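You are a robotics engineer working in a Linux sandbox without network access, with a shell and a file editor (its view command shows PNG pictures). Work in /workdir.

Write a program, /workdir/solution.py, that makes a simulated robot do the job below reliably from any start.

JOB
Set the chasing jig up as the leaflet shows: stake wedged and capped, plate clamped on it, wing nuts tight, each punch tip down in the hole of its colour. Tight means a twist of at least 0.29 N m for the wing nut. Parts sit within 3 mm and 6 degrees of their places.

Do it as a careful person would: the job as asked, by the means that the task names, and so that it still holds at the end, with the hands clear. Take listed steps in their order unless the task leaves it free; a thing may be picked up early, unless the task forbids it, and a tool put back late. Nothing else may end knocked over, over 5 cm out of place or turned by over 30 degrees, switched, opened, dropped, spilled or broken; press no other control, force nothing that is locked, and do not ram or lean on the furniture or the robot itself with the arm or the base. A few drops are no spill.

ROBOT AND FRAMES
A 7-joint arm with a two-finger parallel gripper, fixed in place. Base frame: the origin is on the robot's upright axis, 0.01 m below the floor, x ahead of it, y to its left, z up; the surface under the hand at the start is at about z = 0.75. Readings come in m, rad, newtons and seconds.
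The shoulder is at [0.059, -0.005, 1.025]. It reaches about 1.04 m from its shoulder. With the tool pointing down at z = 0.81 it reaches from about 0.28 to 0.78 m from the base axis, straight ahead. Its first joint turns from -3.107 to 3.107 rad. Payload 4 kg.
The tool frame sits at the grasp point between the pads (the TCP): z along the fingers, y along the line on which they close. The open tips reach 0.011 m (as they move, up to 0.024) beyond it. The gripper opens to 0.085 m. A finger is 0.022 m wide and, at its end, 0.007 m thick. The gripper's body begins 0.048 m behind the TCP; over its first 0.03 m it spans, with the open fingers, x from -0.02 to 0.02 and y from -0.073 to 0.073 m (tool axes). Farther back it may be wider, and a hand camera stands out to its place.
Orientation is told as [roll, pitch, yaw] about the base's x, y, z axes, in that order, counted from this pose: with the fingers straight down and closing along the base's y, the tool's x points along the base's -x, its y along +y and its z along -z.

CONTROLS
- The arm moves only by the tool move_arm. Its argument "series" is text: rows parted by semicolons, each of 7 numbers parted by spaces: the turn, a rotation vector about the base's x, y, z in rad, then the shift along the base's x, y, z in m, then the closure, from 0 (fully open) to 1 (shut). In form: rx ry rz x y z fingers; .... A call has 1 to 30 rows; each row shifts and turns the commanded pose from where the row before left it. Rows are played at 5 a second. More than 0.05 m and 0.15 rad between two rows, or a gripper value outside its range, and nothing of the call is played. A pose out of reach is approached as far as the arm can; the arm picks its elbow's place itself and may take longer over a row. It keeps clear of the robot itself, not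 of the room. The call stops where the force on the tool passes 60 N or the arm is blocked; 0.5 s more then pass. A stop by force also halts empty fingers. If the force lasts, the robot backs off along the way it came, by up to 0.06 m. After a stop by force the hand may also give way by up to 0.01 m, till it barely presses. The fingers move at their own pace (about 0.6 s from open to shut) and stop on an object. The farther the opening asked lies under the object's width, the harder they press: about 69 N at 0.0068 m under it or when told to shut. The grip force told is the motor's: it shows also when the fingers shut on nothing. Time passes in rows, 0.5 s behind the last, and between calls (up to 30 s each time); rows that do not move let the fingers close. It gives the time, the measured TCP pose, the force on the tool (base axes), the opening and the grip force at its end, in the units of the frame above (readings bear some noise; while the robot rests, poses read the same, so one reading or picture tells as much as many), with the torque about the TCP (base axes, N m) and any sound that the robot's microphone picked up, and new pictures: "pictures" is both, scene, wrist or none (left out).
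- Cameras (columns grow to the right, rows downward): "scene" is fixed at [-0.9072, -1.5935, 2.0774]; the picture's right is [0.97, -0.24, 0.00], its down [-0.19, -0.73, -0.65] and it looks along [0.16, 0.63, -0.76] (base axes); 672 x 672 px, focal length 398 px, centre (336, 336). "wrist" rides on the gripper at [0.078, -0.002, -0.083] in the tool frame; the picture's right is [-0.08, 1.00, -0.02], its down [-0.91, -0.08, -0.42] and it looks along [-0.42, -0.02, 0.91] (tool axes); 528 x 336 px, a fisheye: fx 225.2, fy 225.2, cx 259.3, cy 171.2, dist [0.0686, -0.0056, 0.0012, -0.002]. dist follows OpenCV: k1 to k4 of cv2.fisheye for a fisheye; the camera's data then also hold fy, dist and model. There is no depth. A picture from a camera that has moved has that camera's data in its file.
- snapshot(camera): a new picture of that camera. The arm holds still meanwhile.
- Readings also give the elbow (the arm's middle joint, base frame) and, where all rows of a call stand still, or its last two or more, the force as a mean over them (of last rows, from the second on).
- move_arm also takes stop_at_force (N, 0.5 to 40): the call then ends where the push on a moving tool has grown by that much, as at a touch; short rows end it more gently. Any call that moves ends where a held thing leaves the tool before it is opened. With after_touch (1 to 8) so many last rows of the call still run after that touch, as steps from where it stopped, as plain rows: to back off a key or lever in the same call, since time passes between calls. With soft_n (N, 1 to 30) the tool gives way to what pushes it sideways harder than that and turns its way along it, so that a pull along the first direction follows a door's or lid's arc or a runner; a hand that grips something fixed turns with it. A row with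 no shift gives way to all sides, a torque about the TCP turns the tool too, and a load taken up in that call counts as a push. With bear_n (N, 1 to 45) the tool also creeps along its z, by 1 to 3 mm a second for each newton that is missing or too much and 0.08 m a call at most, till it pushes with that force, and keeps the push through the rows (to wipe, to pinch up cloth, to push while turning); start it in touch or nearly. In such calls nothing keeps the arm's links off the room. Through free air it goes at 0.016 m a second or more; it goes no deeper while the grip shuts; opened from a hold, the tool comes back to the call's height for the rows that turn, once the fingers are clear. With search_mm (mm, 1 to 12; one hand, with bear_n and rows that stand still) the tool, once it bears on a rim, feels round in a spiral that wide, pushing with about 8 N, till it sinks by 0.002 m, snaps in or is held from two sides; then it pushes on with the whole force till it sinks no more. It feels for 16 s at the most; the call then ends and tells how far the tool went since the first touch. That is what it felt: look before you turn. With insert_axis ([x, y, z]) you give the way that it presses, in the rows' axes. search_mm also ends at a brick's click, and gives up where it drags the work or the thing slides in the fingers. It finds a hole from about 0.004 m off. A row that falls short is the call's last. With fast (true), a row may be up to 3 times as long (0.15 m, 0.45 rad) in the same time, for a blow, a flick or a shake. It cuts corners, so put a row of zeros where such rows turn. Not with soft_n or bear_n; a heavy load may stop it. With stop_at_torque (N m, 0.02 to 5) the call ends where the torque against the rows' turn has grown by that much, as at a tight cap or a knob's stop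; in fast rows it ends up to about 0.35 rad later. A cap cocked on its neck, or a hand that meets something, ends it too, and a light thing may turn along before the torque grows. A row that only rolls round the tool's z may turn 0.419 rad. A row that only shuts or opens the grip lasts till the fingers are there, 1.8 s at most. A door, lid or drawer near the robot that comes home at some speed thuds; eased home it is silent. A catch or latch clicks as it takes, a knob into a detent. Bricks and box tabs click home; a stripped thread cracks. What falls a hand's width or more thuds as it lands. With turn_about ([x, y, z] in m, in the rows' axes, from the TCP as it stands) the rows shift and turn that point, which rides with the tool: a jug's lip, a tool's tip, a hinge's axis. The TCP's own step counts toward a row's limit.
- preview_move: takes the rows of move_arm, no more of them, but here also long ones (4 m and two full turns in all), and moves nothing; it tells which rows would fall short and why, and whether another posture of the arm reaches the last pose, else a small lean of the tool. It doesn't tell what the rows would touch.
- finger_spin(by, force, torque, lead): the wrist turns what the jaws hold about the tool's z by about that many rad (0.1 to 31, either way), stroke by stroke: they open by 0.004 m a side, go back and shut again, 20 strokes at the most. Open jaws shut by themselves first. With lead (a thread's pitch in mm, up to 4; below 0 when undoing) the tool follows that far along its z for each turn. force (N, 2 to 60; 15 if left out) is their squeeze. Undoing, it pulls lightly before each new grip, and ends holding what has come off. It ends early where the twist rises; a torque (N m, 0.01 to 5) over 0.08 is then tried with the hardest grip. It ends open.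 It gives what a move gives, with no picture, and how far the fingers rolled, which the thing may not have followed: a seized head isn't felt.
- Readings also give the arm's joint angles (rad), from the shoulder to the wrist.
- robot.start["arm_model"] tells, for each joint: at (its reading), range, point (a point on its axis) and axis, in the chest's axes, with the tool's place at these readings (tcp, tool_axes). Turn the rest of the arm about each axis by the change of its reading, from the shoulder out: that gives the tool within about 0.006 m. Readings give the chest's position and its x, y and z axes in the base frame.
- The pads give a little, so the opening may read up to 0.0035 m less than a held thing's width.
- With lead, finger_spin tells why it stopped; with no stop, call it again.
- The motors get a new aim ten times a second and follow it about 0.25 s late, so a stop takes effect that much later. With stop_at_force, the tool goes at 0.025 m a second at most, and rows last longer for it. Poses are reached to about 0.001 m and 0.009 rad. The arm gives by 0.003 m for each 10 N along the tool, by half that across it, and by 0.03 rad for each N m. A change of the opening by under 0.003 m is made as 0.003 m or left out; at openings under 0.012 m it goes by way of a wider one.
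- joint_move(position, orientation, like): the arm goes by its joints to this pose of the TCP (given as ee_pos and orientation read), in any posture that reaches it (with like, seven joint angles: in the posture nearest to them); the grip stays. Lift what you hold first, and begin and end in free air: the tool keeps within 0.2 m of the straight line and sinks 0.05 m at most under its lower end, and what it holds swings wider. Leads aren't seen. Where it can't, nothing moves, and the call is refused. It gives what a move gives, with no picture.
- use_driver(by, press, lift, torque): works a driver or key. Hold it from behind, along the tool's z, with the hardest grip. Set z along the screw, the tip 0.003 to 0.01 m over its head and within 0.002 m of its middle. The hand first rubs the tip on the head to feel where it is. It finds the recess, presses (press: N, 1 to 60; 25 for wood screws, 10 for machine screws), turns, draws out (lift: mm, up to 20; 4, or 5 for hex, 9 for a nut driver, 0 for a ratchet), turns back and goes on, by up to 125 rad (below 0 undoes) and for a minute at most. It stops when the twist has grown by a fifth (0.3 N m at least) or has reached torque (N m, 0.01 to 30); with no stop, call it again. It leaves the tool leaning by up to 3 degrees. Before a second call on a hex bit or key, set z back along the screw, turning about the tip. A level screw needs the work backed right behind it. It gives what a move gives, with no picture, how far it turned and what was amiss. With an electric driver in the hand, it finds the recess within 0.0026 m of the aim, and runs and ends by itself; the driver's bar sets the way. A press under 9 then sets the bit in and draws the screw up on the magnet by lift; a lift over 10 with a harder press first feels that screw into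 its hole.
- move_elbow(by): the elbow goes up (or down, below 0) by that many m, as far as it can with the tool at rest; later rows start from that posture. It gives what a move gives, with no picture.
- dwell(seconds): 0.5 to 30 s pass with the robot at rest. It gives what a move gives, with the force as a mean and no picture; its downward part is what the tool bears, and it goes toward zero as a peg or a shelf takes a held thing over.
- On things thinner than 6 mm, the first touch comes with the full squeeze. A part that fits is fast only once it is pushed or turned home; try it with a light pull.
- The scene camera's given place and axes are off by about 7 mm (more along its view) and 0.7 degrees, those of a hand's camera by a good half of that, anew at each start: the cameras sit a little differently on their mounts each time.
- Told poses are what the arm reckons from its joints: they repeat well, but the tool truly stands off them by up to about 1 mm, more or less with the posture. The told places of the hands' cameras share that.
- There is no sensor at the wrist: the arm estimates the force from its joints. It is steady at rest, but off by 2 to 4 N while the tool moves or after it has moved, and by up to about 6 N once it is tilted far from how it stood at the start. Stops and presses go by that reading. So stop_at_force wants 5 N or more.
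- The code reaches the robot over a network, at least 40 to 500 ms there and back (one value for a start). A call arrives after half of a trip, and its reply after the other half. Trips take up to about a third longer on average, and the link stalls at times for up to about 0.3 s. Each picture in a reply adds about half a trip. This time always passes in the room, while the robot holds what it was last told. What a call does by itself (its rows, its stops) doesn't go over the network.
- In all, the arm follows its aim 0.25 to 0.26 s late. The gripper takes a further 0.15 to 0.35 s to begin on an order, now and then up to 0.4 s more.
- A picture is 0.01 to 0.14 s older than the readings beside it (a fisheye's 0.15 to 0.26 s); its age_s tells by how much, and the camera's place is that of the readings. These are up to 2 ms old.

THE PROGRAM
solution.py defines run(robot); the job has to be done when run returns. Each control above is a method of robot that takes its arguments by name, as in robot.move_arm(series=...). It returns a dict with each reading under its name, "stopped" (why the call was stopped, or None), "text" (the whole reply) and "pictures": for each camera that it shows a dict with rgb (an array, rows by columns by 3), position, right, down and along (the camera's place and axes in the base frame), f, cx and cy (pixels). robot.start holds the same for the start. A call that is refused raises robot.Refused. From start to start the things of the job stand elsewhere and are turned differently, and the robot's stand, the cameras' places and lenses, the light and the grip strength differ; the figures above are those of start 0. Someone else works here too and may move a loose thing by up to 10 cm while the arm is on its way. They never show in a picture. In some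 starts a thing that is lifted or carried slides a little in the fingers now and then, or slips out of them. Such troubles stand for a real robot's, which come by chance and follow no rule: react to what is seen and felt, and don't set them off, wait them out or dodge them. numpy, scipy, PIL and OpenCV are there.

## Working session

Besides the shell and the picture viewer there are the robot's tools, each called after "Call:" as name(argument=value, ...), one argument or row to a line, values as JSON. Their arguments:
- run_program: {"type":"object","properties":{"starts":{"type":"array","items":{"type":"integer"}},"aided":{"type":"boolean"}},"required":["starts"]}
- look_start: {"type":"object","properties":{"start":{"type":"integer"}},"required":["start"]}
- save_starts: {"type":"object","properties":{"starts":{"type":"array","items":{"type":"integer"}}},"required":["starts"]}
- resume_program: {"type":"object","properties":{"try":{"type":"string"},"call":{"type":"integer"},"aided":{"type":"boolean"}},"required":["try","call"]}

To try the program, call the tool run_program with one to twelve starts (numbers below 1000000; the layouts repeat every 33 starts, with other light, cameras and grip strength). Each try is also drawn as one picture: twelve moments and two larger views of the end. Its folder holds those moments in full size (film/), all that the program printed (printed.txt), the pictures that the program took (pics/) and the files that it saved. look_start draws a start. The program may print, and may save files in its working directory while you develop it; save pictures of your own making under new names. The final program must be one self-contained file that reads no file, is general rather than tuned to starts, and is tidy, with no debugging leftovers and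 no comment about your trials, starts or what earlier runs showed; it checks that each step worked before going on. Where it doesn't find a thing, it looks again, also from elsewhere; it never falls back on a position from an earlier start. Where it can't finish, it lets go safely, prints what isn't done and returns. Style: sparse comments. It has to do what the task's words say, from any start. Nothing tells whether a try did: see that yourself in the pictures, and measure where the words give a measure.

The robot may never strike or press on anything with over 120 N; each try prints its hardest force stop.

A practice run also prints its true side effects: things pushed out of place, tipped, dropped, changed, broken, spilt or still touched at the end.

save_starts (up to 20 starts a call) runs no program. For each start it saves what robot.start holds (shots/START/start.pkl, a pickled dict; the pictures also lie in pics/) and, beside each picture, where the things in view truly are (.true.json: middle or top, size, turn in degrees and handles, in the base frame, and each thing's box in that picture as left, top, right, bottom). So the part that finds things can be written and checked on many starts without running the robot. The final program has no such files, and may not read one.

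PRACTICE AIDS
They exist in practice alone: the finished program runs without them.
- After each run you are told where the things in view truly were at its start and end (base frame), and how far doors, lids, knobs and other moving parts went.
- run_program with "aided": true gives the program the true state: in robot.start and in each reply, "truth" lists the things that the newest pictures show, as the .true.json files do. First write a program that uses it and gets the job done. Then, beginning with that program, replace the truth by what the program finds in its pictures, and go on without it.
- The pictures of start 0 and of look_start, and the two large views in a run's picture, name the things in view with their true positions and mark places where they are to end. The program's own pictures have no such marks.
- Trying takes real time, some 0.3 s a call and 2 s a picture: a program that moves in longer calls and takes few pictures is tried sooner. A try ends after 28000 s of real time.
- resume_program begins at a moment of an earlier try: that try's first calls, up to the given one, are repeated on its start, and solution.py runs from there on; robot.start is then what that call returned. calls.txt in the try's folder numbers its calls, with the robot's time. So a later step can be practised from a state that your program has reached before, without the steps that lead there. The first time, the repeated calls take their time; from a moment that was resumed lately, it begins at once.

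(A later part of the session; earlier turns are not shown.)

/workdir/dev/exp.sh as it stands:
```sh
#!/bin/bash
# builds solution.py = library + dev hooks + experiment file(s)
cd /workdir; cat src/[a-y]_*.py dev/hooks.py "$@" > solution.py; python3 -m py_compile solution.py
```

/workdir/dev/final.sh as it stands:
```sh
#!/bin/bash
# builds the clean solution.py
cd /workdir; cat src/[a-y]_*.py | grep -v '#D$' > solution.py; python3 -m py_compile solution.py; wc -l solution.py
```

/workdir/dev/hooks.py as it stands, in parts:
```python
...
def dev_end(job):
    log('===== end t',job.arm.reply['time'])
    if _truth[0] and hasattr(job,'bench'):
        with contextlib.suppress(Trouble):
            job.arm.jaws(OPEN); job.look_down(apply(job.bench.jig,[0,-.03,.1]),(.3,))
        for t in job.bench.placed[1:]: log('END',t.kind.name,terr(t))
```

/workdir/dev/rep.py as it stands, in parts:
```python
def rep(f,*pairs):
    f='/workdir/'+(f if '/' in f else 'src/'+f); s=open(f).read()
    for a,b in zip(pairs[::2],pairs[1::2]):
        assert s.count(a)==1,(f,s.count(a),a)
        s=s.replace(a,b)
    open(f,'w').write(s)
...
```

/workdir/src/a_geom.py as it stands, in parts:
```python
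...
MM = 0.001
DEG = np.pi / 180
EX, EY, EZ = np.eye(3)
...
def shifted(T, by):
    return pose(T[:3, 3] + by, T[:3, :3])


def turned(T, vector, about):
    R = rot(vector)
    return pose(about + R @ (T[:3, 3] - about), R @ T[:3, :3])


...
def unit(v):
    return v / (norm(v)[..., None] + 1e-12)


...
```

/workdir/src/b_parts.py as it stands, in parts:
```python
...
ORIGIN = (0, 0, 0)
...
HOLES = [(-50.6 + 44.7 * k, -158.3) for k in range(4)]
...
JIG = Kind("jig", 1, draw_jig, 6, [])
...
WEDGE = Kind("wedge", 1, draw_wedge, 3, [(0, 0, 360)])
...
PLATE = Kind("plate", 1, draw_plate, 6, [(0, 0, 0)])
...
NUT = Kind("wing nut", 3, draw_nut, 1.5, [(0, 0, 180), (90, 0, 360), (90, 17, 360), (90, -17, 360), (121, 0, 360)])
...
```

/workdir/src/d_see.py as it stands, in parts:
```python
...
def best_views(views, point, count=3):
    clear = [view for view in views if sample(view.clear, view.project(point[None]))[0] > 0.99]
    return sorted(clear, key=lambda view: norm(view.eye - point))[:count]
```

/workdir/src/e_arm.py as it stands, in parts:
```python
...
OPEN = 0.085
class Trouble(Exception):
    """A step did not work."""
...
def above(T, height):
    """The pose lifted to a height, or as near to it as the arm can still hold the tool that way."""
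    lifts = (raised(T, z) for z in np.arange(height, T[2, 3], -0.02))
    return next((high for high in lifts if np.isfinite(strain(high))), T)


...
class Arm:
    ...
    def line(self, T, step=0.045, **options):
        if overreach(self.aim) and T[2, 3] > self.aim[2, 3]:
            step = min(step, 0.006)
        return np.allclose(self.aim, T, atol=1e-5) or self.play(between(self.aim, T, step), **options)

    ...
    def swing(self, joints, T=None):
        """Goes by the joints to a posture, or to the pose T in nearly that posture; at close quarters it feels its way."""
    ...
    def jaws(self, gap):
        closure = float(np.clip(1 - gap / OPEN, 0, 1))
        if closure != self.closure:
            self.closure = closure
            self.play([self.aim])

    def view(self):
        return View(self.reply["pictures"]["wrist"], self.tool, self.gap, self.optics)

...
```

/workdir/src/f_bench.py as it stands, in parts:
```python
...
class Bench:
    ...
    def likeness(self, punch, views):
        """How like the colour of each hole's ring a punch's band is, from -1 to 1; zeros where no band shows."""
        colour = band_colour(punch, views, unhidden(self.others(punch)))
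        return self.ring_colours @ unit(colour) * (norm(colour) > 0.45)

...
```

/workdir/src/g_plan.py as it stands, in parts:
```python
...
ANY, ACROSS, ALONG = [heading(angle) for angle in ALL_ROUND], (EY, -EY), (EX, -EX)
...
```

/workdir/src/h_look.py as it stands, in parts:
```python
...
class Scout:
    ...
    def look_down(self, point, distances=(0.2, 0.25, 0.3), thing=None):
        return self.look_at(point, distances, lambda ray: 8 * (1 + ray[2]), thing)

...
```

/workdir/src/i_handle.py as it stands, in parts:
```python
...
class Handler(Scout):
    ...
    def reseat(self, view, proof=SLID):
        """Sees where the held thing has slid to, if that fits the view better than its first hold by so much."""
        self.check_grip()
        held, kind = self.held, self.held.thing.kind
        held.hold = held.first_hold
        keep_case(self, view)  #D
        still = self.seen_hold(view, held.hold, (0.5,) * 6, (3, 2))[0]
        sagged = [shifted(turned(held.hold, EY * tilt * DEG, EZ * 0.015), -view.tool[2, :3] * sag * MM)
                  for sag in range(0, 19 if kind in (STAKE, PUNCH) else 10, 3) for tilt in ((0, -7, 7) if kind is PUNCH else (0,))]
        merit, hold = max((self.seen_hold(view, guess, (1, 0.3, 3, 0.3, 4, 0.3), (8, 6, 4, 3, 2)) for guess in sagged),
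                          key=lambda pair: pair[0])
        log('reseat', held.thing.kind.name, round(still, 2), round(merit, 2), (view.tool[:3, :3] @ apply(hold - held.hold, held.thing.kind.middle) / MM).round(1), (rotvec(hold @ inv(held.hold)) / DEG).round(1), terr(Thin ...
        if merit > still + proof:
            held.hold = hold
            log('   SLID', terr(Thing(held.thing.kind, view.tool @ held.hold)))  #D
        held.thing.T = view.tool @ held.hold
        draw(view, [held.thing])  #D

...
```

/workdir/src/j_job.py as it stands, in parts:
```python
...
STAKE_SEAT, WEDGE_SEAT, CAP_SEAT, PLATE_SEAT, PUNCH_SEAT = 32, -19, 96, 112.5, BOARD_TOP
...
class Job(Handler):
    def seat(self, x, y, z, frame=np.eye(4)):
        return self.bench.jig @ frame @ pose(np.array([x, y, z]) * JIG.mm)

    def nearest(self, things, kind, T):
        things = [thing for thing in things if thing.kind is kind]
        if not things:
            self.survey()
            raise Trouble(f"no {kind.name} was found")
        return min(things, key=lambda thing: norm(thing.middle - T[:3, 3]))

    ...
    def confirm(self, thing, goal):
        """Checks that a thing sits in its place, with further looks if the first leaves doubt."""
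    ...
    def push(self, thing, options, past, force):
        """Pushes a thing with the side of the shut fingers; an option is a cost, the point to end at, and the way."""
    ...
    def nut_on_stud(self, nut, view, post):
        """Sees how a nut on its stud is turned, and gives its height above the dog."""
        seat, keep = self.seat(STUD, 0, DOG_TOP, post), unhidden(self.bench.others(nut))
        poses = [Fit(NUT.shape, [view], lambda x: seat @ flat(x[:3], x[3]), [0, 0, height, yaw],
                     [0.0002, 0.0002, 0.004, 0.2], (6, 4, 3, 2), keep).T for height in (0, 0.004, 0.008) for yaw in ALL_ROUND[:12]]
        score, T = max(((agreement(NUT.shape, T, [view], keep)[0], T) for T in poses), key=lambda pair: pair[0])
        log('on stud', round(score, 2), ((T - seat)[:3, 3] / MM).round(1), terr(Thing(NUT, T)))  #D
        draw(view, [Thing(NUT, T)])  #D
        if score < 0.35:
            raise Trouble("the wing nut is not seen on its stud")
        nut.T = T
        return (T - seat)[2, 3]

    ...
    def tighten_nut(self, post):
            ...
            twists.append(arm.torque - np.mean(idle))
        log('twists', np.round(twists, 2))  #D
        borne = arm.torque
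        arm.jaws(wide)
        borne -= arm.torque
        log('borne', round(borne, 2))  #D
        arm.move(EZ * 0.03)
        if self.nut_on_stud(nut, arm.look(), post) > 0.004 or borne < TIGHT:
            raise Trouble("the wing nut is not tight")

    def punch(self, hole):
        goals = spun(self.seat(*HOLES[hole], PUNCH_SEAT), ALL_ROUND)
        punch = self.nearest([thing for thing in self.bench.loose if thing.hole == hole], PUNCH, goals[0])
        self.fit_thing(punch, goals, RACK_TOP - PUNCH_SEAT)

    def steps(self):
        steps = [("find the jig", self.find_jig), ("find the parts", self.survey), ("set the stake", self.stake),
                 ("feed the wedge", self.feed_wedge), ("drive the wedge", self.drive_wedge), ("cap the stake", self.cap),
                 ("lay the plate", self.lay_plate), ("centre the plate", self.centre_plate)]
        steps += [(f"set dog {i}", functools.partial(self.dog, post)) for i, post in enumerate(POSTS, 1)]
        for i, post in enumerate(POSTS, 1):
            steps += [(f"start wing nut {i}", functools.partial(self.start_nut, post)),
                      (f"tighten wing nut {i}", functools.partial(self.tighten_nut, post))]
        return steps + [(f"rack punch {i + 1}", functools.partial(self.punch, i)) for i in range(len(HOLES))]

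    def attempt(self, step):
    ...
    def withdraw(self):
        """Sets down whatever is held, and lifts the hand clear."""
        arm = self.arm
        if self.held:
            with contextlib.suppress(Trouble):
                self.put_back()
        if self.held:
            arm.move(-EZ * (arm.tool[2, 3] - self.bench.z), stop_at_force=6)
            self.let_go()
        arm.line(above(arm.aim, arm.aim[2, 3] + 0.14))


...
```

```bash
cd /workdir && dev/final.sh && cat src/a_geom.py && sed -n 1,95p src/e_arm.py
```

```text
1893 solution.py
"""Sets up the chasing jig: stake, wedge, cap, plate, dogs, wing nuts, punches.

Everything is found with the wrist camera by fitting shape models to its pictures.
Lengths are in metres; shapes are written in millimetres at scale 1.
"""
import collections
import contextlib
import copy
import functools
import itertools

import cv2
import numpy as np
from scipy import ndimage
from scipy.optimize import linear_sum_assignment
from scipy.spatial import ConvexHull
from scipy.spatial.transform import Rotation

MM = 0.001
DEG = np.pi / 180
EX, EY, EZ = np.eye(3)
TOOL_DOWN = np.diag([-1.0, 1.0, -1.0])


# ---------------------------------------------------------------- poses

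def rot(vector):
    return cv2.Rodrigues(np.asarray(vector, float))[0]


def rotvec(matrix):
    return Rotation.from_matrix(matrix[:3, :3]).as_rotvec()


def pose(p=(0, 0, 0), R=np.eye(3)):
    T = np.eye(4)
    T[:3, :3], T[:3, 3] = R, p
    return T


def flat(p, yaw=0.0):
    return pose(p, rot(EZ * yaw))


def inv(T):
    return pose(-T[:3, :3].T @ T[:3, 3], T[:3, :3].T)


def apply(T, points):
    return np.asarray(points, float) @ T[:3, :3].T + T[:3, 3]


def shifted(T, by):
    return pose(T[:3, 3] + by, T[:3, :3])


def turned(T, vector, about):
    R = rot(vector)
    return pose(about + R @ (T[:3, 3] - about), R @ T[:3, :3])


def yaw_of(T):
    return np.arctan2(T[1, 0], T[0, 0])


def upright(T):
    return T[2, 2] > 0.9


def heading(angle):
    return np.array([np.cos(angle), np.sin(angle), 0.0])


def bearing(v):
    return np.arctan2(v[1], v[0])


def wrap(angle, period=2 * np.pi):
    return (angle + period / 2) % period - period / 2


def norm(v):
    return np.linalg.norm(v, axis=-1)


def unit(v):
    return v / (norm(v)[..., None] + 1e-12)


def hand(yaw, pitch=0.0, roll=0.0):
    """Tool axes with the camera looking along yaw; pitch swings the fingers that way."""
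    return rot(EZ * yaw) @ rot(EX * roll) @ rot(-EY * pitch) @ TOOL_DOWN


# ---------------------------------------------------------------- shapes

def circle(radius, x=0.0, y=0.0, n=24):
    a = (np.arange(n) + 0.5) * 2 * np.pi / n
    return np.c_[np.cos(a), np.sin(a)] * radius / np.cos(np.pi / n) + [x, y]


def rect(x0, x1, y0, y1):
    return np.array([[x0, y0], [x1, y0], [x1, y1], [x0, y1]], float)


def lifted(outline, z):
    return np.c_[outline, np.broadcast_to(z, len(outline))]


class Shape:
    """Convex solids, and points on their edges with the faces that meet there."""

    def __init__(self, step, mm):
        self.step, self.mm, self.rows, self.corners, self.planes = step, mm, [], [], []

    def edge(self, a, b, face1, face2, smooth=False):
        n = max(1, int(round(norm(b - a) / self.step)))
        for t in (np.arange(n) + 0.5) / n:
            self.rows.append(np.r_[(a + t * (b - a)) * self.mm, unit(b - a), face1, face2, smooth])

    def solid(self, corners):
        self.corners.append(corners * self.mm)
        self.planes.append(np.unique(ConvexHull(corners * self.mm).equations.round(7), axis=0))

    def prism(self, outline, z0, z1, T=np.eye(4), smooth=False, foot=True, top=True, hollow=False, taper=1.0):
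        low, high = apply(T, lifted(outline * taper, z0)), apply(T, lifted(outline, z1))
        up = T[:3, 2]
        sides = unit(np.cross(low - np.roll(low, 1, axis=0), high - low))
        for i in range(len(low)):
            if top:
                self.edge(high[i - 1], high[i], sides[i], up, smooth)
            if foot:
                self.edge(low[i - 1], low[i], sides[i], -up, smooth)
            self.edge(low[i - 1], high[i - 1], sides[i - 1], sides[i], smooth)
        if not hollow:
            self.solid(np.vstack([low, high]))

    def mark(self, outline, z, T=np.eye(4)):
        loop = apply(T, lifted(outline, z))
        for i in range(len(loop)):
            self.edge(loop[i - 1], loop[i], T[:3, 2], T[:3, 2])

    def belt(self, outline, z):
        loop = lifted(outline, z)
        for i in range(len(loop)):
            side = unit(np.cross(loop[i] - loop[i - 1], EZ))
            self.edge(loop[i - 1], loop[i], side, side)

    def finish(self):
        rows = np.array(self.rows)
        self.points, self.tangents, self.face1, self.face2 = np.split(rows[:, :12], 4, axis=1)
        self.smooth = rows[:, 12] > 0

    def contains(self, points):
        return np.any([(points @ planes[:, :3].T + planes[:, 3] < 0).all(axis=1) for planes in self.planes], axis=0)

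    def hides(self, points, eye):
        hidden = np.zeros(len(points), bool)
        for planes in self.planes:
            depth = points @ planes[:, :3].T + planes[:, 3] + 0.2 * MM
            rate = (eye - points) @ planes[:, :3].T
            t = -depth / np.where(np.abs(rate) < 1e-12, 1e-12, rate)
            enter = np.where(rate < 0, t, 0).max(axis=1)
            leave = np.where(rate >= 0, t, 1).min(axis=1)
            hidden |= enter < leave
        return hidden

    def visible(self, eye):
        to_eye = unit(eye - self.points)
        a, b = (to_eye * self.face1).sum(1), (to_eye * self.face2).sum(1)
        outline = a * b < 0
        index = np.flatnonzero(outline | (~self.smooth & (np.minimum(a, b) > 0.12)))
        index = index[~self.hides(self.points[index], eye)]
        return index, outline[index]


def finger_outlines(gap):
    """Outlines (y, z in mm, tool frame) and half widths of the links of one finger."""
    a = np.arctan2(37, 44) - np.arcsin((gap / MM / 2 - 5.7) / 57.5)
    c, s = np.cos(a), np.sin(a)
    y, tip = gap / MM / 2, 44 * c + 37 * s - 33
    ky, kz = 30.6 + 31.5 * c + 3.7 * s, -83.5 + 31.5 * s - 3.7 * c
    return [
        ([(y, tip), (y + 7.5, tip), (y + 7.5, tip - 38), (y, tip - 38)], 11),
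        ([(y + 7, tip - 4), (y + 14, tip - 20), (y + 14, tip - 45), (y + 7, tip - 45)], 8),
        ([(y + 1, tip - 39), (y + 14, tip - 38), (y + 30, tip - 46), (ky + 7, kz + 3),
          (ky + 5, kz - 6), (30, -90), (7, -78)], 19.5),
    ]


def gripper_solids(gap):
    solids = [np.array(list(itertools.product((-30, 30), (-38, 38), (-63, -75)))) * MM]
    for outline, half in finger_outlines(gap):
        for side in (-1, 1):
            solids.append(np.array([(x, side * y, z) for y, z in outline for x in (-half, half)]) * MM)
    return solids


# ---------------------------------------------------------------- arm

SHOULDER = np.array([0.06, 0.0, 1.025])
UPPER_ARM, FOREARM, WRIST = 0.4208, 0.3143, 0.3095
OPEN = 0.085


class Trouble(Exception):
    """A step did not work."""


class Gone(Trouble):
    """A thing is not where it was."""

    def __init__(self, thing):
        super().__init__(f"the {thing.kind.name} is not where it was")
        self.thing = thing


def wrist_of(T):
    return T[:3, 3] - T[:3, 2] * WRIST - SHOULDER


def overreach(T):
    """How far the wrist is beyond the distance at which the shoulder still lifts with ease."""
    return max(0.0, norm(wrist_of(T)[:2]) - 0.63)


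def angle_about(a, b, axis):
    return np.arctan2((np.cross(a, b) * axis).sum(-1), (a * b).sum(-1))


def postures(T):
    """Strain and joint angles for a tool pose, at each swivel of the elbow. From 100 on it can't be taken."""
    w, z = wrist_of(T), T[:3, 2]
    d, swivel, side = norm(w), np.arange(-48, 49, 6) * DEG, unit(np.cross(EZ, w))
    lift = np.arccos(np.clip((UPPER_ARM ** 2 + d ** 2 - FOREARM ** 2) / (2 * UPPER_ARM * d), -1, 0.999))
    out = np.cos(swivel)[:, None] * np.cross(w / d, side) + np.sin(swivel)[:, None] * side
    upper = np.cos(lift) * w / d + np.sin(lift) * out
    fore = unit(w - upper * UPPER_ARM)
    ahead = np.where(upper[:, :2] @ w[:2] < 0, -1, 1)
    axis2, axis4, axis6 = unit(np.cross(EZ, upper)) * ahead[:, None], unit(np.cross(upper, fore)), unit(np.cross(fore, z))
    q = np.c_[bearing(upper.T * ahead), ahead * np.arccos(upper[:, 2]), -angle_about(axis2, axis4, upper),
              angle_about(upper, fore, axis4), -angle_about(axis4, axis6, fore), angle_about(fore, z, axis6),
              -angle_about(axis6, -T[:3, 1], z)]
    near = np.c_[(q[:, 5] - 1.7) / 0.27, (0.6 - q[:, 5]) / 0.3, (np.abs(q[:, 6]) - 2.55) / 0.4,
                 (np.abs(q[:, 4]) - 1.5) / 0.7, (np.abs(q[:, 0]) - 1.45) / 0.4]
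    beyond = (near.max(axis=1) > 1) | (not 0.262 < d < 0.728 or norm(w[:2]) < 0.2)
    return swivel ** 2 * 2 + (np.maximum(near, 0) ** 2).sum(1) + max(0, (d - 0.68) / 0.05) ** 2 + 100 * beyond, q


def strain(T):
    least = postures(T)[0].min()
    return least if least < 100 else np.inf


def posture(T, *later):
    """Joint angles for a pose, with the elbow where it also suits the poses that follow."""
    strains, joints = postures(T)
    return joints[np.argmin(strains + sum(postures(other)[0] for other in later))]


def posture_like(T, joints):
    return min(postures(T)[1], key=lambda q: norm(q - joints))


def tool_at(q):
    T = pose(SHOULDER)
    for turn, bend, length in ((q[0], q[1], UPPER_ARM), (-q[2], q[3], FOREARM), (-q[4], q[5], WRIST)):
        T = T @ pose(R=rot(EZ * turn) @ rot(EY * bend)) @ pose(EZ * length)
    return T @ flat(ORIGIN, np.pi - q[6])


def level_way(a, b):
    """Postures between two others that keep the tool on an even arc round the base, as far as the joints allow."""
    start, end = tool_at(a)[:3, 3], tool_at(b)[:3, 3]
    turn = EZ * wrap(bearing(end) - bearing(start))
    for t in (0.25, 0.5, 0.75):
        q = a + t * (b - a)
        T = pose(rot(turn * t) @ (start + t * (rot(-turn) @ end - start)), tool_at(q)[:3, :3])
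        near = [other for cost, other in zip(*postures(T)) if cost < 100 and norm(other - q) < 1]
        yield min(near, key=lambda other: norm(other - q), default=q)


def raised(T, height):
    """The pose lifted to at least a height, and drawn in as far as the reach then demands."""
    limit, T = max(0.71, norm(wrist_of(T))), shifted(T, EZ * max(0.0, height - T[2, 3]))
    w = wrist_of(T)
    return shifted(T, heading(bearing(w)) * min(0.0, np.sqrt(max(limit ** 2 - w[2] ** 2, 0.0)) - norm(w[:2])))


def above(T, height):
    """The pose lifted to a height, or as near to it as the arm can still hold the tool that way."""
```

```bash
cd /workdir && cat src/c_pictures.py; awk 'length>130' solution.py | wc -l; awk '{ if (length>m) m=length } END {print m}' solution.py
```

```text
# ---------------------------------------------------------------- pictures

def sample(image, uv):
    """Bilinear samples of an image at an array of pixel positions."""
    spots = uv.reshape(-1, 2).astype(np.float32)
    grid = np.vstack([spots, np.zeros((1024 - len(spots) % 1024, 2), np.float32)]).reshape(-1, 1024, 2)
    values = cv2.remap(image, grid, None, cv2.INTER_LINEAR)
    return values.reshape(-1, *image.shape[2:])[:len(spots)].reshape(uv.shape[:-1] + image.shape[2:])


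def disc(radius):
    return cv2.getStructuringElement(cv2.MORPH_ELLIPSE, (2 * radius + 1,) * 2)


def chroma(rgb):
    """Log ratios red/green and blue/green."""
    logs = np.log(np.asarray(rgb, np.float32) + 4)
    return logs[..., ::2] - logs[..., 1:2]


def edge_field(rgb):
    """Per pixel, the direction of the edge as a doubled angle from the first axis; clear edges have length 1."""
    image = cv2.GaussianBlur(np.dstack([np.log(rgb[..., 1] + 4), 2 * chroma(rgb)]), (0, 0), 0.7)
    dx, dy = np.gradient(image, axis=(0, 1))
    tensor = np.dstack([(dy * dy - dx * dx).sum(2), (-2 * dx * dy).sum(2), (dx * dx + dy * dy).sum(2)])
    tensor = cv2.GaussianBlur(tensor, (0, 0), 0.7)
    return tensor[..., :2] / (tensor[..., 2:] + 0.003)


class Optics:
    """What all views share: the correction (shift, turn) of the camera's told place, and the table top's chroma."""

    def __init__(self):
        self.mount, self.green = np.zeros(6), np.zeros(2)


class View:
    """A picture of the wrist camera."""

    def __init__(self, picture, tool, gap, optics):
        u, _, vt = np.linalg.svd(np.array([picture["right"], picture["down"], picture["along"]]).T)
        self.told = pose(picture["position"], u @ vt)
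        self.tool, self.gap, self.optics = tool, gap, optics
        self.focal = np.array([picture["f"], picture["fy"]])
        self.centre = np.array([picture["cx"], picture["cy"]]) - 0.5
        self.lens = np.r_[np.asarray(picture["dist"])[::-1], 1.0]
        self.rgb = np.asarray(picture["rgb"], np.float32)

    def camera(self, mount=None):
        mount = self.optics.mount if mount is None else mount
        return self.told @ pose(mount[:3], rot(mount[3:6]))

    @property
    def eye(self):
        return self.camera()[:3, 3]

    def project(self, points, mount=None):
        q = apply(inv(self.camera(mount)), points)
        r = np.hypot(q[..., 0], q[..., 1]) + 1e-12
        angle = np.minimum(np.arctan2(r, q[..., 2]), 1.5)
        return q[..., :2] * (angle * np.polyval(self.lens, angle ** 2) / r)[..., None] * self.focal + self.centre

    def rays(self, uv):
        m = (np.asarray(uv, float) - self.centre) / self.focal
        angle = radius = np.minimum(norm(m), 1.45)
        for _ in range(8):
            angle = radius / np.polyval(self.lens, angle ** 2)
        local = np.concatenate([unit(m) * np.sin(angle)[..., None], np.cos(angle)[..., None]], axis=-1)
        return local @ self.camera()[:3, :3].T

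    def on_level(self, uv, z):
        rays, eye = self.rays(uv), self.eye
        return eye + rays * ((z - eye[2]) / np.minimum(rays[..., 2], -1e-3))[..., None]

    def cover(self, solids, grow=0):
        """Mask of the pixels that these convex solids cover."""
        mask = np.zeros(self.rgb.shape[:2], np.uint8)
        camera = self.camera()
        steps = np.linspace(0, 1, 8, endpoint=False)[:, None]
        for corners in solids:
            q = apply(inv(camera), corners)
            if q[:, 2].max() < 0.01:
                continue
            q[:, 2] = np.maximum(q[:, 2], 0.003)
            rim = q[cv2.convexHull((q[:, :2] / q[:, 2:]).astype(np.float32), returnPoints=False)[:, 0]]
            loop = rim[:, None] + steps * (np.roll(rim, -1, axis=0) - rim)[:, None]
            uv = self.project(apply(camera, loop.reshape(-1, 3)))
            cv2.fillPoly(mask, [np.round(uv * 8).astype(np.int32)], 1, shift=3)
        if grow:
            mask = cv2.dilate(mask, disc(grow))
        return mask > 0

    def clear(self):
        rows, cols = np.indices(self.rgb.shape[:2])
        clear = np.hypot(cols - self.centre[0], rows - self.centre[1]) < 254
        clear[:2] = clear[-2:] = clear[:, :2] = clear[:, -2:] = False
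        fingers = [apply(self.tool, s) for s in gripper_solids(self.gap)]
        return (clear & ~self.cover(fingers, 3 if self.optics.mount.any() else 16)).astype(np.float32)

    def edges(self):
        return edge_field(self.rgb)

    def table_colour(self):
        """The chroma of the greenest of the large even areas."""
        rgb = cv2.blur(self.rgb, (5, 5))
        colours = chroma(rgb[(self.clear > 0) & (rgb.max(axis=2) < 200)])[::7]
        colour = np.median(colours[colours[:, 0] < np.percentile(colours[:, 0], 12)], axis=0)
        for _ in range(5):
            colour = np.average(colours, axis=0, weights=(norm(colours - colour) < 0.07) + 1e-9)
        return colour

    def oddness(self):
        """How unlike the table top each pixel is; the top itself stays under about 1."""
        rgb = cv2.GaussianBlur(self.rgb, (0, 0), 0.8)
        tint, light = norm(chroma(rgb) - self.optics.green), np.log(rgb[..., 1] + 4)
        plain = (tint < 0.07) * self.clear + np.float32(1e-4)
        usual = cv2.blur(light * plain, (41, 41)) / cv2.blur(plain, (41, 41))
        return np.minimum(np.hypot(tint / 0.08, (light - usual) / 0.4) + (rgb.min(axis=2) > 210), 4).astype(np.float32)

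    def foreign(self, uv):
        return np.clip(sample(self.oddness, uv) - 0.75, 0, 1)

    def trace(self, shape, T, keep=None, mount=None):
        """A shape's visible edge points: their indices, which are outline, their pixels and directions."""
        eye = self.camera(mount)[:3, 3]
        index, outline = shape.visible(apply(np.linalg.inv(T), eye))
        points = apply(T, shape.points[index])
        uv = self.project(points, mount)
        along = unit(self.project(apply(T, shape.points[index] + shape.tangents[index] * 1e-4), mount) - uv)
        use = (sample(self.clear, uv) > 0.99) & (keep(points, eye) if keep else True)
        return index[use], outline[use], uv[use], along[use]

    def find_edges(self, uv, along, reach):
        """For model edge pixels: the picture's edge nearby, its normal and a weight."""
        normal = along[:, ::-1] * [1, -1]
        offsets = np.arange(-reach - 1, reach + 1.01, 0.5)
        spots = uv[:, None] + offsets[:, None] * normal[:, None]
        profile = sum(sample(self.rgb, spots + k * along[:, None]) for k in (-1, 0, 1)) / 3
        slope = norm(ndimage.gaussian_filter1d(profile, 1.3, axis=1, order=1, mode="nearest")) * 2
        left, middle, right = slope[:, :-2], slope[:, 1:-1], slope[:, 2:]
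        offsets = offsets[1:-1]
        merit = np.sqrt(middle) * ((middle >= left) & (middle > right)) * np.exp(-(offsets / reach) ** 2)
        best = np.arange(len(uv)), merit.argmax(axis=1)
        bend = np.minimum(left[best] - 2 * middle[best] + right[best], -1e-6)
        offset = offsets[best[1]] + np.clip(0.25 * (left[best] - right[best]) / bend, -0.5, 0.5)
        weight = np.clip((middle[best] - 2) / 8, 0, 1) * (merit[best] > 0)
        found = uv + offset[:, None] * normal
        return found, normal, weight * (sample(self.clear, found) > 0.99)


class Fit:
    """Robust least squares of a shape's edges against the edges in some views.

    `place(x)` gives the shape's pose for parameters x, and `spread` how far each is expected to lie
    from its first value. With `calibrate`, the last six parameters are the camera mount.
    """

    def __init__(self, shape, views, place, first, spread, reaches, keep=None, calibrate=False):
        def errors(x):
            T, mount = place(x), x[-6:] if calibrate else None
            return np.concatenate([((view.project(apply(T, points), mount) - found) * normal).sum(1)
                                   for view, points, found, normal, _ in matches])

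        first, spread = np.array(first, float), np.array(spread, float)
        self.x, self.quality = first, 0.0
        for reach in reaches:
            matches = []
            for view in views:
                index, _, uv, along = view.trace(shape, place(self.x), keep, self.x[-6:] if calibrate else None)
                if len(index) > 5:
                    matches.append((view, shape.points[index], *view.find_edges(uv, along, reach)))
            if not matches:
                break
            strength, misfit = np.concatenate([m[4] for m in matches]), errors(self.x)
            J = np.array([errors(self.x + d) - misfit for d in np.diag(spread * 1e-4)]).T * 1e4
            step = np.zeros(len(first))
            for tolerance in np.array([1.0, 0.5, 0.3, 0.25]) * reach:
                weight = strength / (1 + ((misfit + J @ step) / tolerance) ** 2) ** 2
                H = J.T @ (J * weight[:, None]) + np.eye(len(first))
                step = -np.linalg.solve(H, J.T @ (weight * misfit) + (self.x - first) / spread)
            self.x = self.x + step * spread
            self.quality = np.mean((np.abs(misfit + J @ step) < 0.8) & (strength > 0.1))
        self.T = place(self.x)


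def imprint(shape, T, view, keep):
    """A copy of a shape whose edge points lie exactly where a view shows them."""
    index, _, uv, along = view.trace(shape, T, keep)
    found, _, weight = view.find_edges(uv, along, 2.5)
    index, found, shape = index[weight > 0.3], found[weight > 0.3], copy.deepcopy(shape)
    distances = norm(apply(T, shape.points[index]) - view.eye)
    shape.points[index] = apply(inv(T), view.eye + view.rays(found) * distances[:, None])
    return shape


def agreement(shape, T, views, keep=None):
    """How well the views show a shape: edge support, contrast with the table top, and warmth of its colour."""
    support, weights, contrast, warmth = [], [], [], []
    for view in views:
        index, outline, uv, along = view.trace(shape, T, keep)
        angle = 2 * np.arctan2(along[:, 0], along[:, 1])
        support.extend((sample(view.edges, uv) * np.c_[np.cos(angle), np.sin(angle)]).sum(1))
        weights.extend(np.where(outline, 1, 0.4))
        normal = along[:, ::-1] * [1, -1]
        bulge = view.project(apply(T, shape.points[index] + (shape.face1 + shape.face2)[index] * 1e-4)) - uv
        out = (2.5 * normal * np.sign((bulge * normal).sum(1))[:, None])[outline]
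        contrast.extend(view.foreign(uv[outline] - out) - view.foreign(uv[outline] + 1.4 * out))
        warmth.extend(chroma(sample(view.rgb, uv[outline] - out)) - view.optics.green)
    if len(contrast) < 10:
        return 0.0, 0.0, np.zeros(2)
    return np.average(support, weights=weights), np.mean(contrast), np.median(warmth, axis=0)
6
133
```

```bash
cd /workdir && cat dev/ends.py dev/sum.sh; ls runs/058_start150/ runs/058_start150/film runs/058_start150/pics | head -70; awk 'length>130' solution.py
```

```text
import sys,glob,re,numpy as np
for d in sorted(glob.glob('/workdir/runs/%03d_start*'%int(sys.argv[1]))):
    L=[l for l in open(d+'/log.txt') if ' END ' in l and 'err' in l]
    E=[(l.split('END ')[1].split(' |')[0],np.array(re.search(r'err \[([^]]*)\]',l).group(1).split(),float)) for l in L]
    if not E: continue
    m=np.median([e for _,e in E],0)
    print(d[-12:],len(E),'common',m,[(n,(e-m).round(1).tolist()) for n,e in E if np.linalg.norm(e-m)>1.6])
#!/bin/bash
# sum.sh RUNNUMBER : troubles and last step of each start
for d in /workdir/runs/$(printf %03d $1)_start*; do echo "## $(basename $d): $(grep "] =====" $d/log.txt | tail -1 | cut -c1-70)"; grep -E "TROUBLE|DROPPED|SLID|searched|Error|again${2:+|$2}" $d/log.txt | cut -c1-150 | head -${3:-14}; done
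runs/058_start150/:
c0017.pkl
c0039.pkl
calls.txt
d0017.pkl
d0023.pkl
d0039.pkl
d0045.pkl
film
film.png
log.txt
pics
printed.txt
solution.py
state_19_0.bin
state_20_23.bin
trace.txt
v0004.pkl
v0008.pkl
v0017.pkl
v0023.pkl
v0026.pkl
v0030.pkl
v0039.pkl
v0045.pkl
v0049.pkl

runs/058_start150/film:
00_0s.png
01_42s.png
02_110s.png
03_166s.png
04_256s.png
05_356s.png
06_440s.png
07_614s.png
08_846s.png
09_1044s.png
10_1225s.png
11_1384s.png

runs/058_start150/pics:
690_wrist.json
690_wrist.png
694_wrist.json
694_wrist.png
698_wrist.json
698_wrist.png
707_wrist.json
707_wrist.png
713_wrist.json
713_wrist.png
716_wrist.json
716_wrist.png
720_wrist.json
720_wrist.png
730_wrist.json
730_wrist.png
736_wrist.json
736_wrist.png
740_wrist.json
740_wrist.png
        table = np.reshape([self.likeness(punch, best_views(views, punch.middle, 8)) * free for punch in punches], (-1, len(free)))
SLANTS = {STAKE: (2, 18, ORIGIN, range(0, 180, 15)), WEDGE: (1, 9, EX, (0, 180)), NUT: (1, 10, EY, ()), PUNCH: (0, 77, ORIGIN, ())}
        if not (stops and arm.line(A) and all(map(arm.swing, stops[:-1])) and arm.swing(stops[-1], B) and (B is T or arm.line(T))):
                  for sag in range(0, 19 if kind in (STAKE, PUNCH) else 10, 3) for tilt in ((0, -7, 7) if kind is PUNCH else (0,))]
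            self.push(plate, [(20 * (1 + unit(off) @ way), goal[:3, 3] + (EZ * 11 - way * 79.2) * JIG.mm, way) for way in ANY], 0, 8)
                     [0.0002, 0.0002, 0.004, 0.2], (6, 4, 3, 2), keep).T for height in (0, 0.004, 0.008) for yaw in ALL_ROUND[:12]]
```

View /workdir/runs/058_start150/film.png

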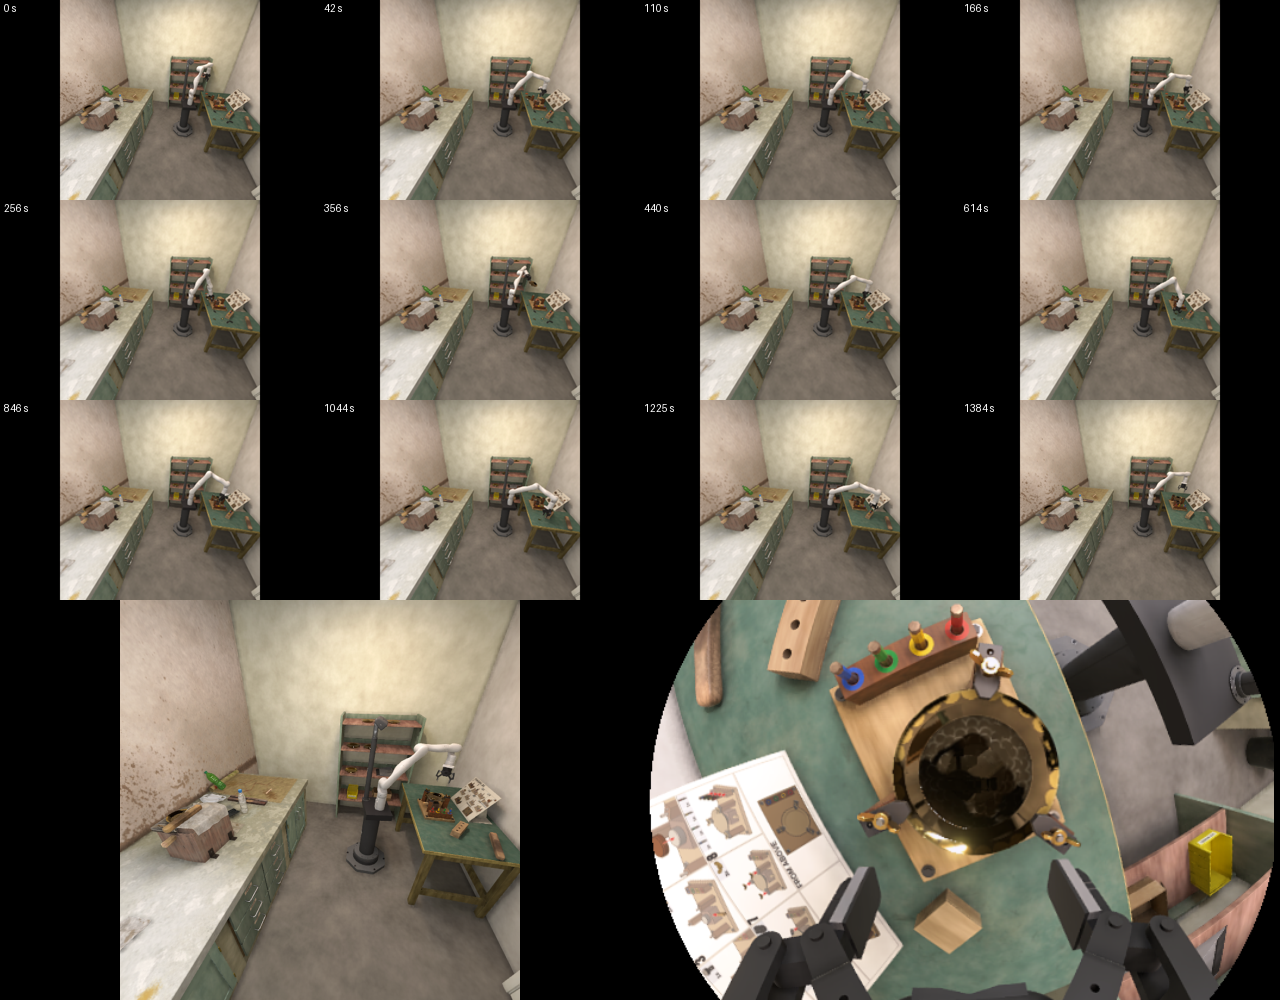

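```bash
cd /workdir && python3 - <<'E'
exec(open('/workdir/dev/rep.py').read())
rep('j_job.py','''            raise Trouble("the wing nut is not tight")
''','''            raise Trouble("the wing nut is not tight")
        print(f"Wing nut tightened with {borne:.2f} N m.")
''','''    def steps(self):
''','''    def review(self):
        goal = self.seat(0, 0, PLATE_SEAT)
        self.arm.jaws(OPEN)
        self.look_down(goal[:3, 3], (0.26, 0.3, 0.22))
        self.confirm(self.nearest(self.bench.placed, PLATE, goal), goal)

    def steps(self):
''','''        return steps + [(f"rack punch {i + 1}", functools.partial(self.punch, i)) for i in range(len(HOLES))]
''','''        steps += [(f"rack punch {i + 1}", functools.partial(self.punch, i)) for i in range(len(HOLES))]
        return steps + [("check the clamped plate", self.review)]
''','''        arm.line(above(arm.aim, arm.aim[2, 3] + 0.14))
''','''        if self.bench:
            arm.line(above(arm.aim, self.bench.z + 0.28))
''','''            self.push(plate, [(20 * (1 + unit(off) @ way), goal[:3, 3] + (EZ * 11 - way * 79.2) * JIG.mm, way) for way in ANY], 0, 8)
''','''            nudges = [(20 * (1 + unit(off) @ way), goal[:3, 3] + (EZ * 11 - way * 79.2) * JIG.mm, way) for way in ANY]
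            self.push(plate, nudges, 0, 8)
''','''[0, 0, height, yaw],
                     [0.0002, 0.0002, 0.004, 0.2], (6, 4, 3, 2), keep).T for height''','''[0, 0, height, yaw],
                     [0.0002, 0.0002, 0.004, 0.2], (6, 4, 3, 2), keep).T
                 for height''')
rep('f_bench.py','''        table = np.reshape([self.likeness(punch, best_views(views, punch.middle, 8)) * free for punch in punches], (-1, len(free)))
''','''        rows = [self.likeness(punch, best_views(views, punch.middle, 8)) * free for punch in punches]
        table = np.reshape(rows, (-1, len(HOLES)))
''')
rep('h_look.py','''SLANTS = {STAKE: (2, 18, ORIGIN, range(0, 180, 15)), WEDGE: (1, 9, EX, (0, 180)), NUT: (1, 10, EY, ()), PUNCH: (0, 77, ORIGIN, ())}
''','''SLANTS = {STAKE: (2, 18, ORIGIN, range(0, 180, 15)), WEDGE: (1, 9, EX, (0, 180)),
          NUT: (1, 10, EY, ()), PUNCH: (0, 77, ORIGIN, ())}
''','''        if not (stops and arm.line(A) and all(map(arm.swing, stops[:-1])) and arm.swing(stops[-1], B) and (B is T or arm.line(T))):
''','''        across = stops and arm.line(A) and all(map(arm.swing, stops[:-1])) and arm.swing(stops[-1], B)
        if not (across and (B is T or arm.line(T))):
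''')
rep('i_handle.py','''        sagged = [shifted(turned(held.hold, EY * tilt * DEG, EZ * 0.015), -view.tool[2, :3] * sag * MM)
                  for sag in range(0, 19 if kind in (STAKE, PUNCH) else 10, 3) for tilt in ((0, -7, 7) if kind is PUNCH else (0,))]
''','''        sags, tilts = range(0, 19 if kind in (STAKE, PUNCH) else 10, 3), (0, -7, 7) if kind is PUNCH else (0,)
        sagged = [shifted(turned(held.hold, EY * tilt * DEG, EZ * 0.015), -view.tool[2, :3] * sag * MM)
                  for sag in sags for tilt in tilts]
''')
rep('dev/hooks.py',"if _truth[0] and hasattr(job,'bench'):","if _truth[0] and job.bench:")
E
dev/exp.sh
```

```text
(no output)
```

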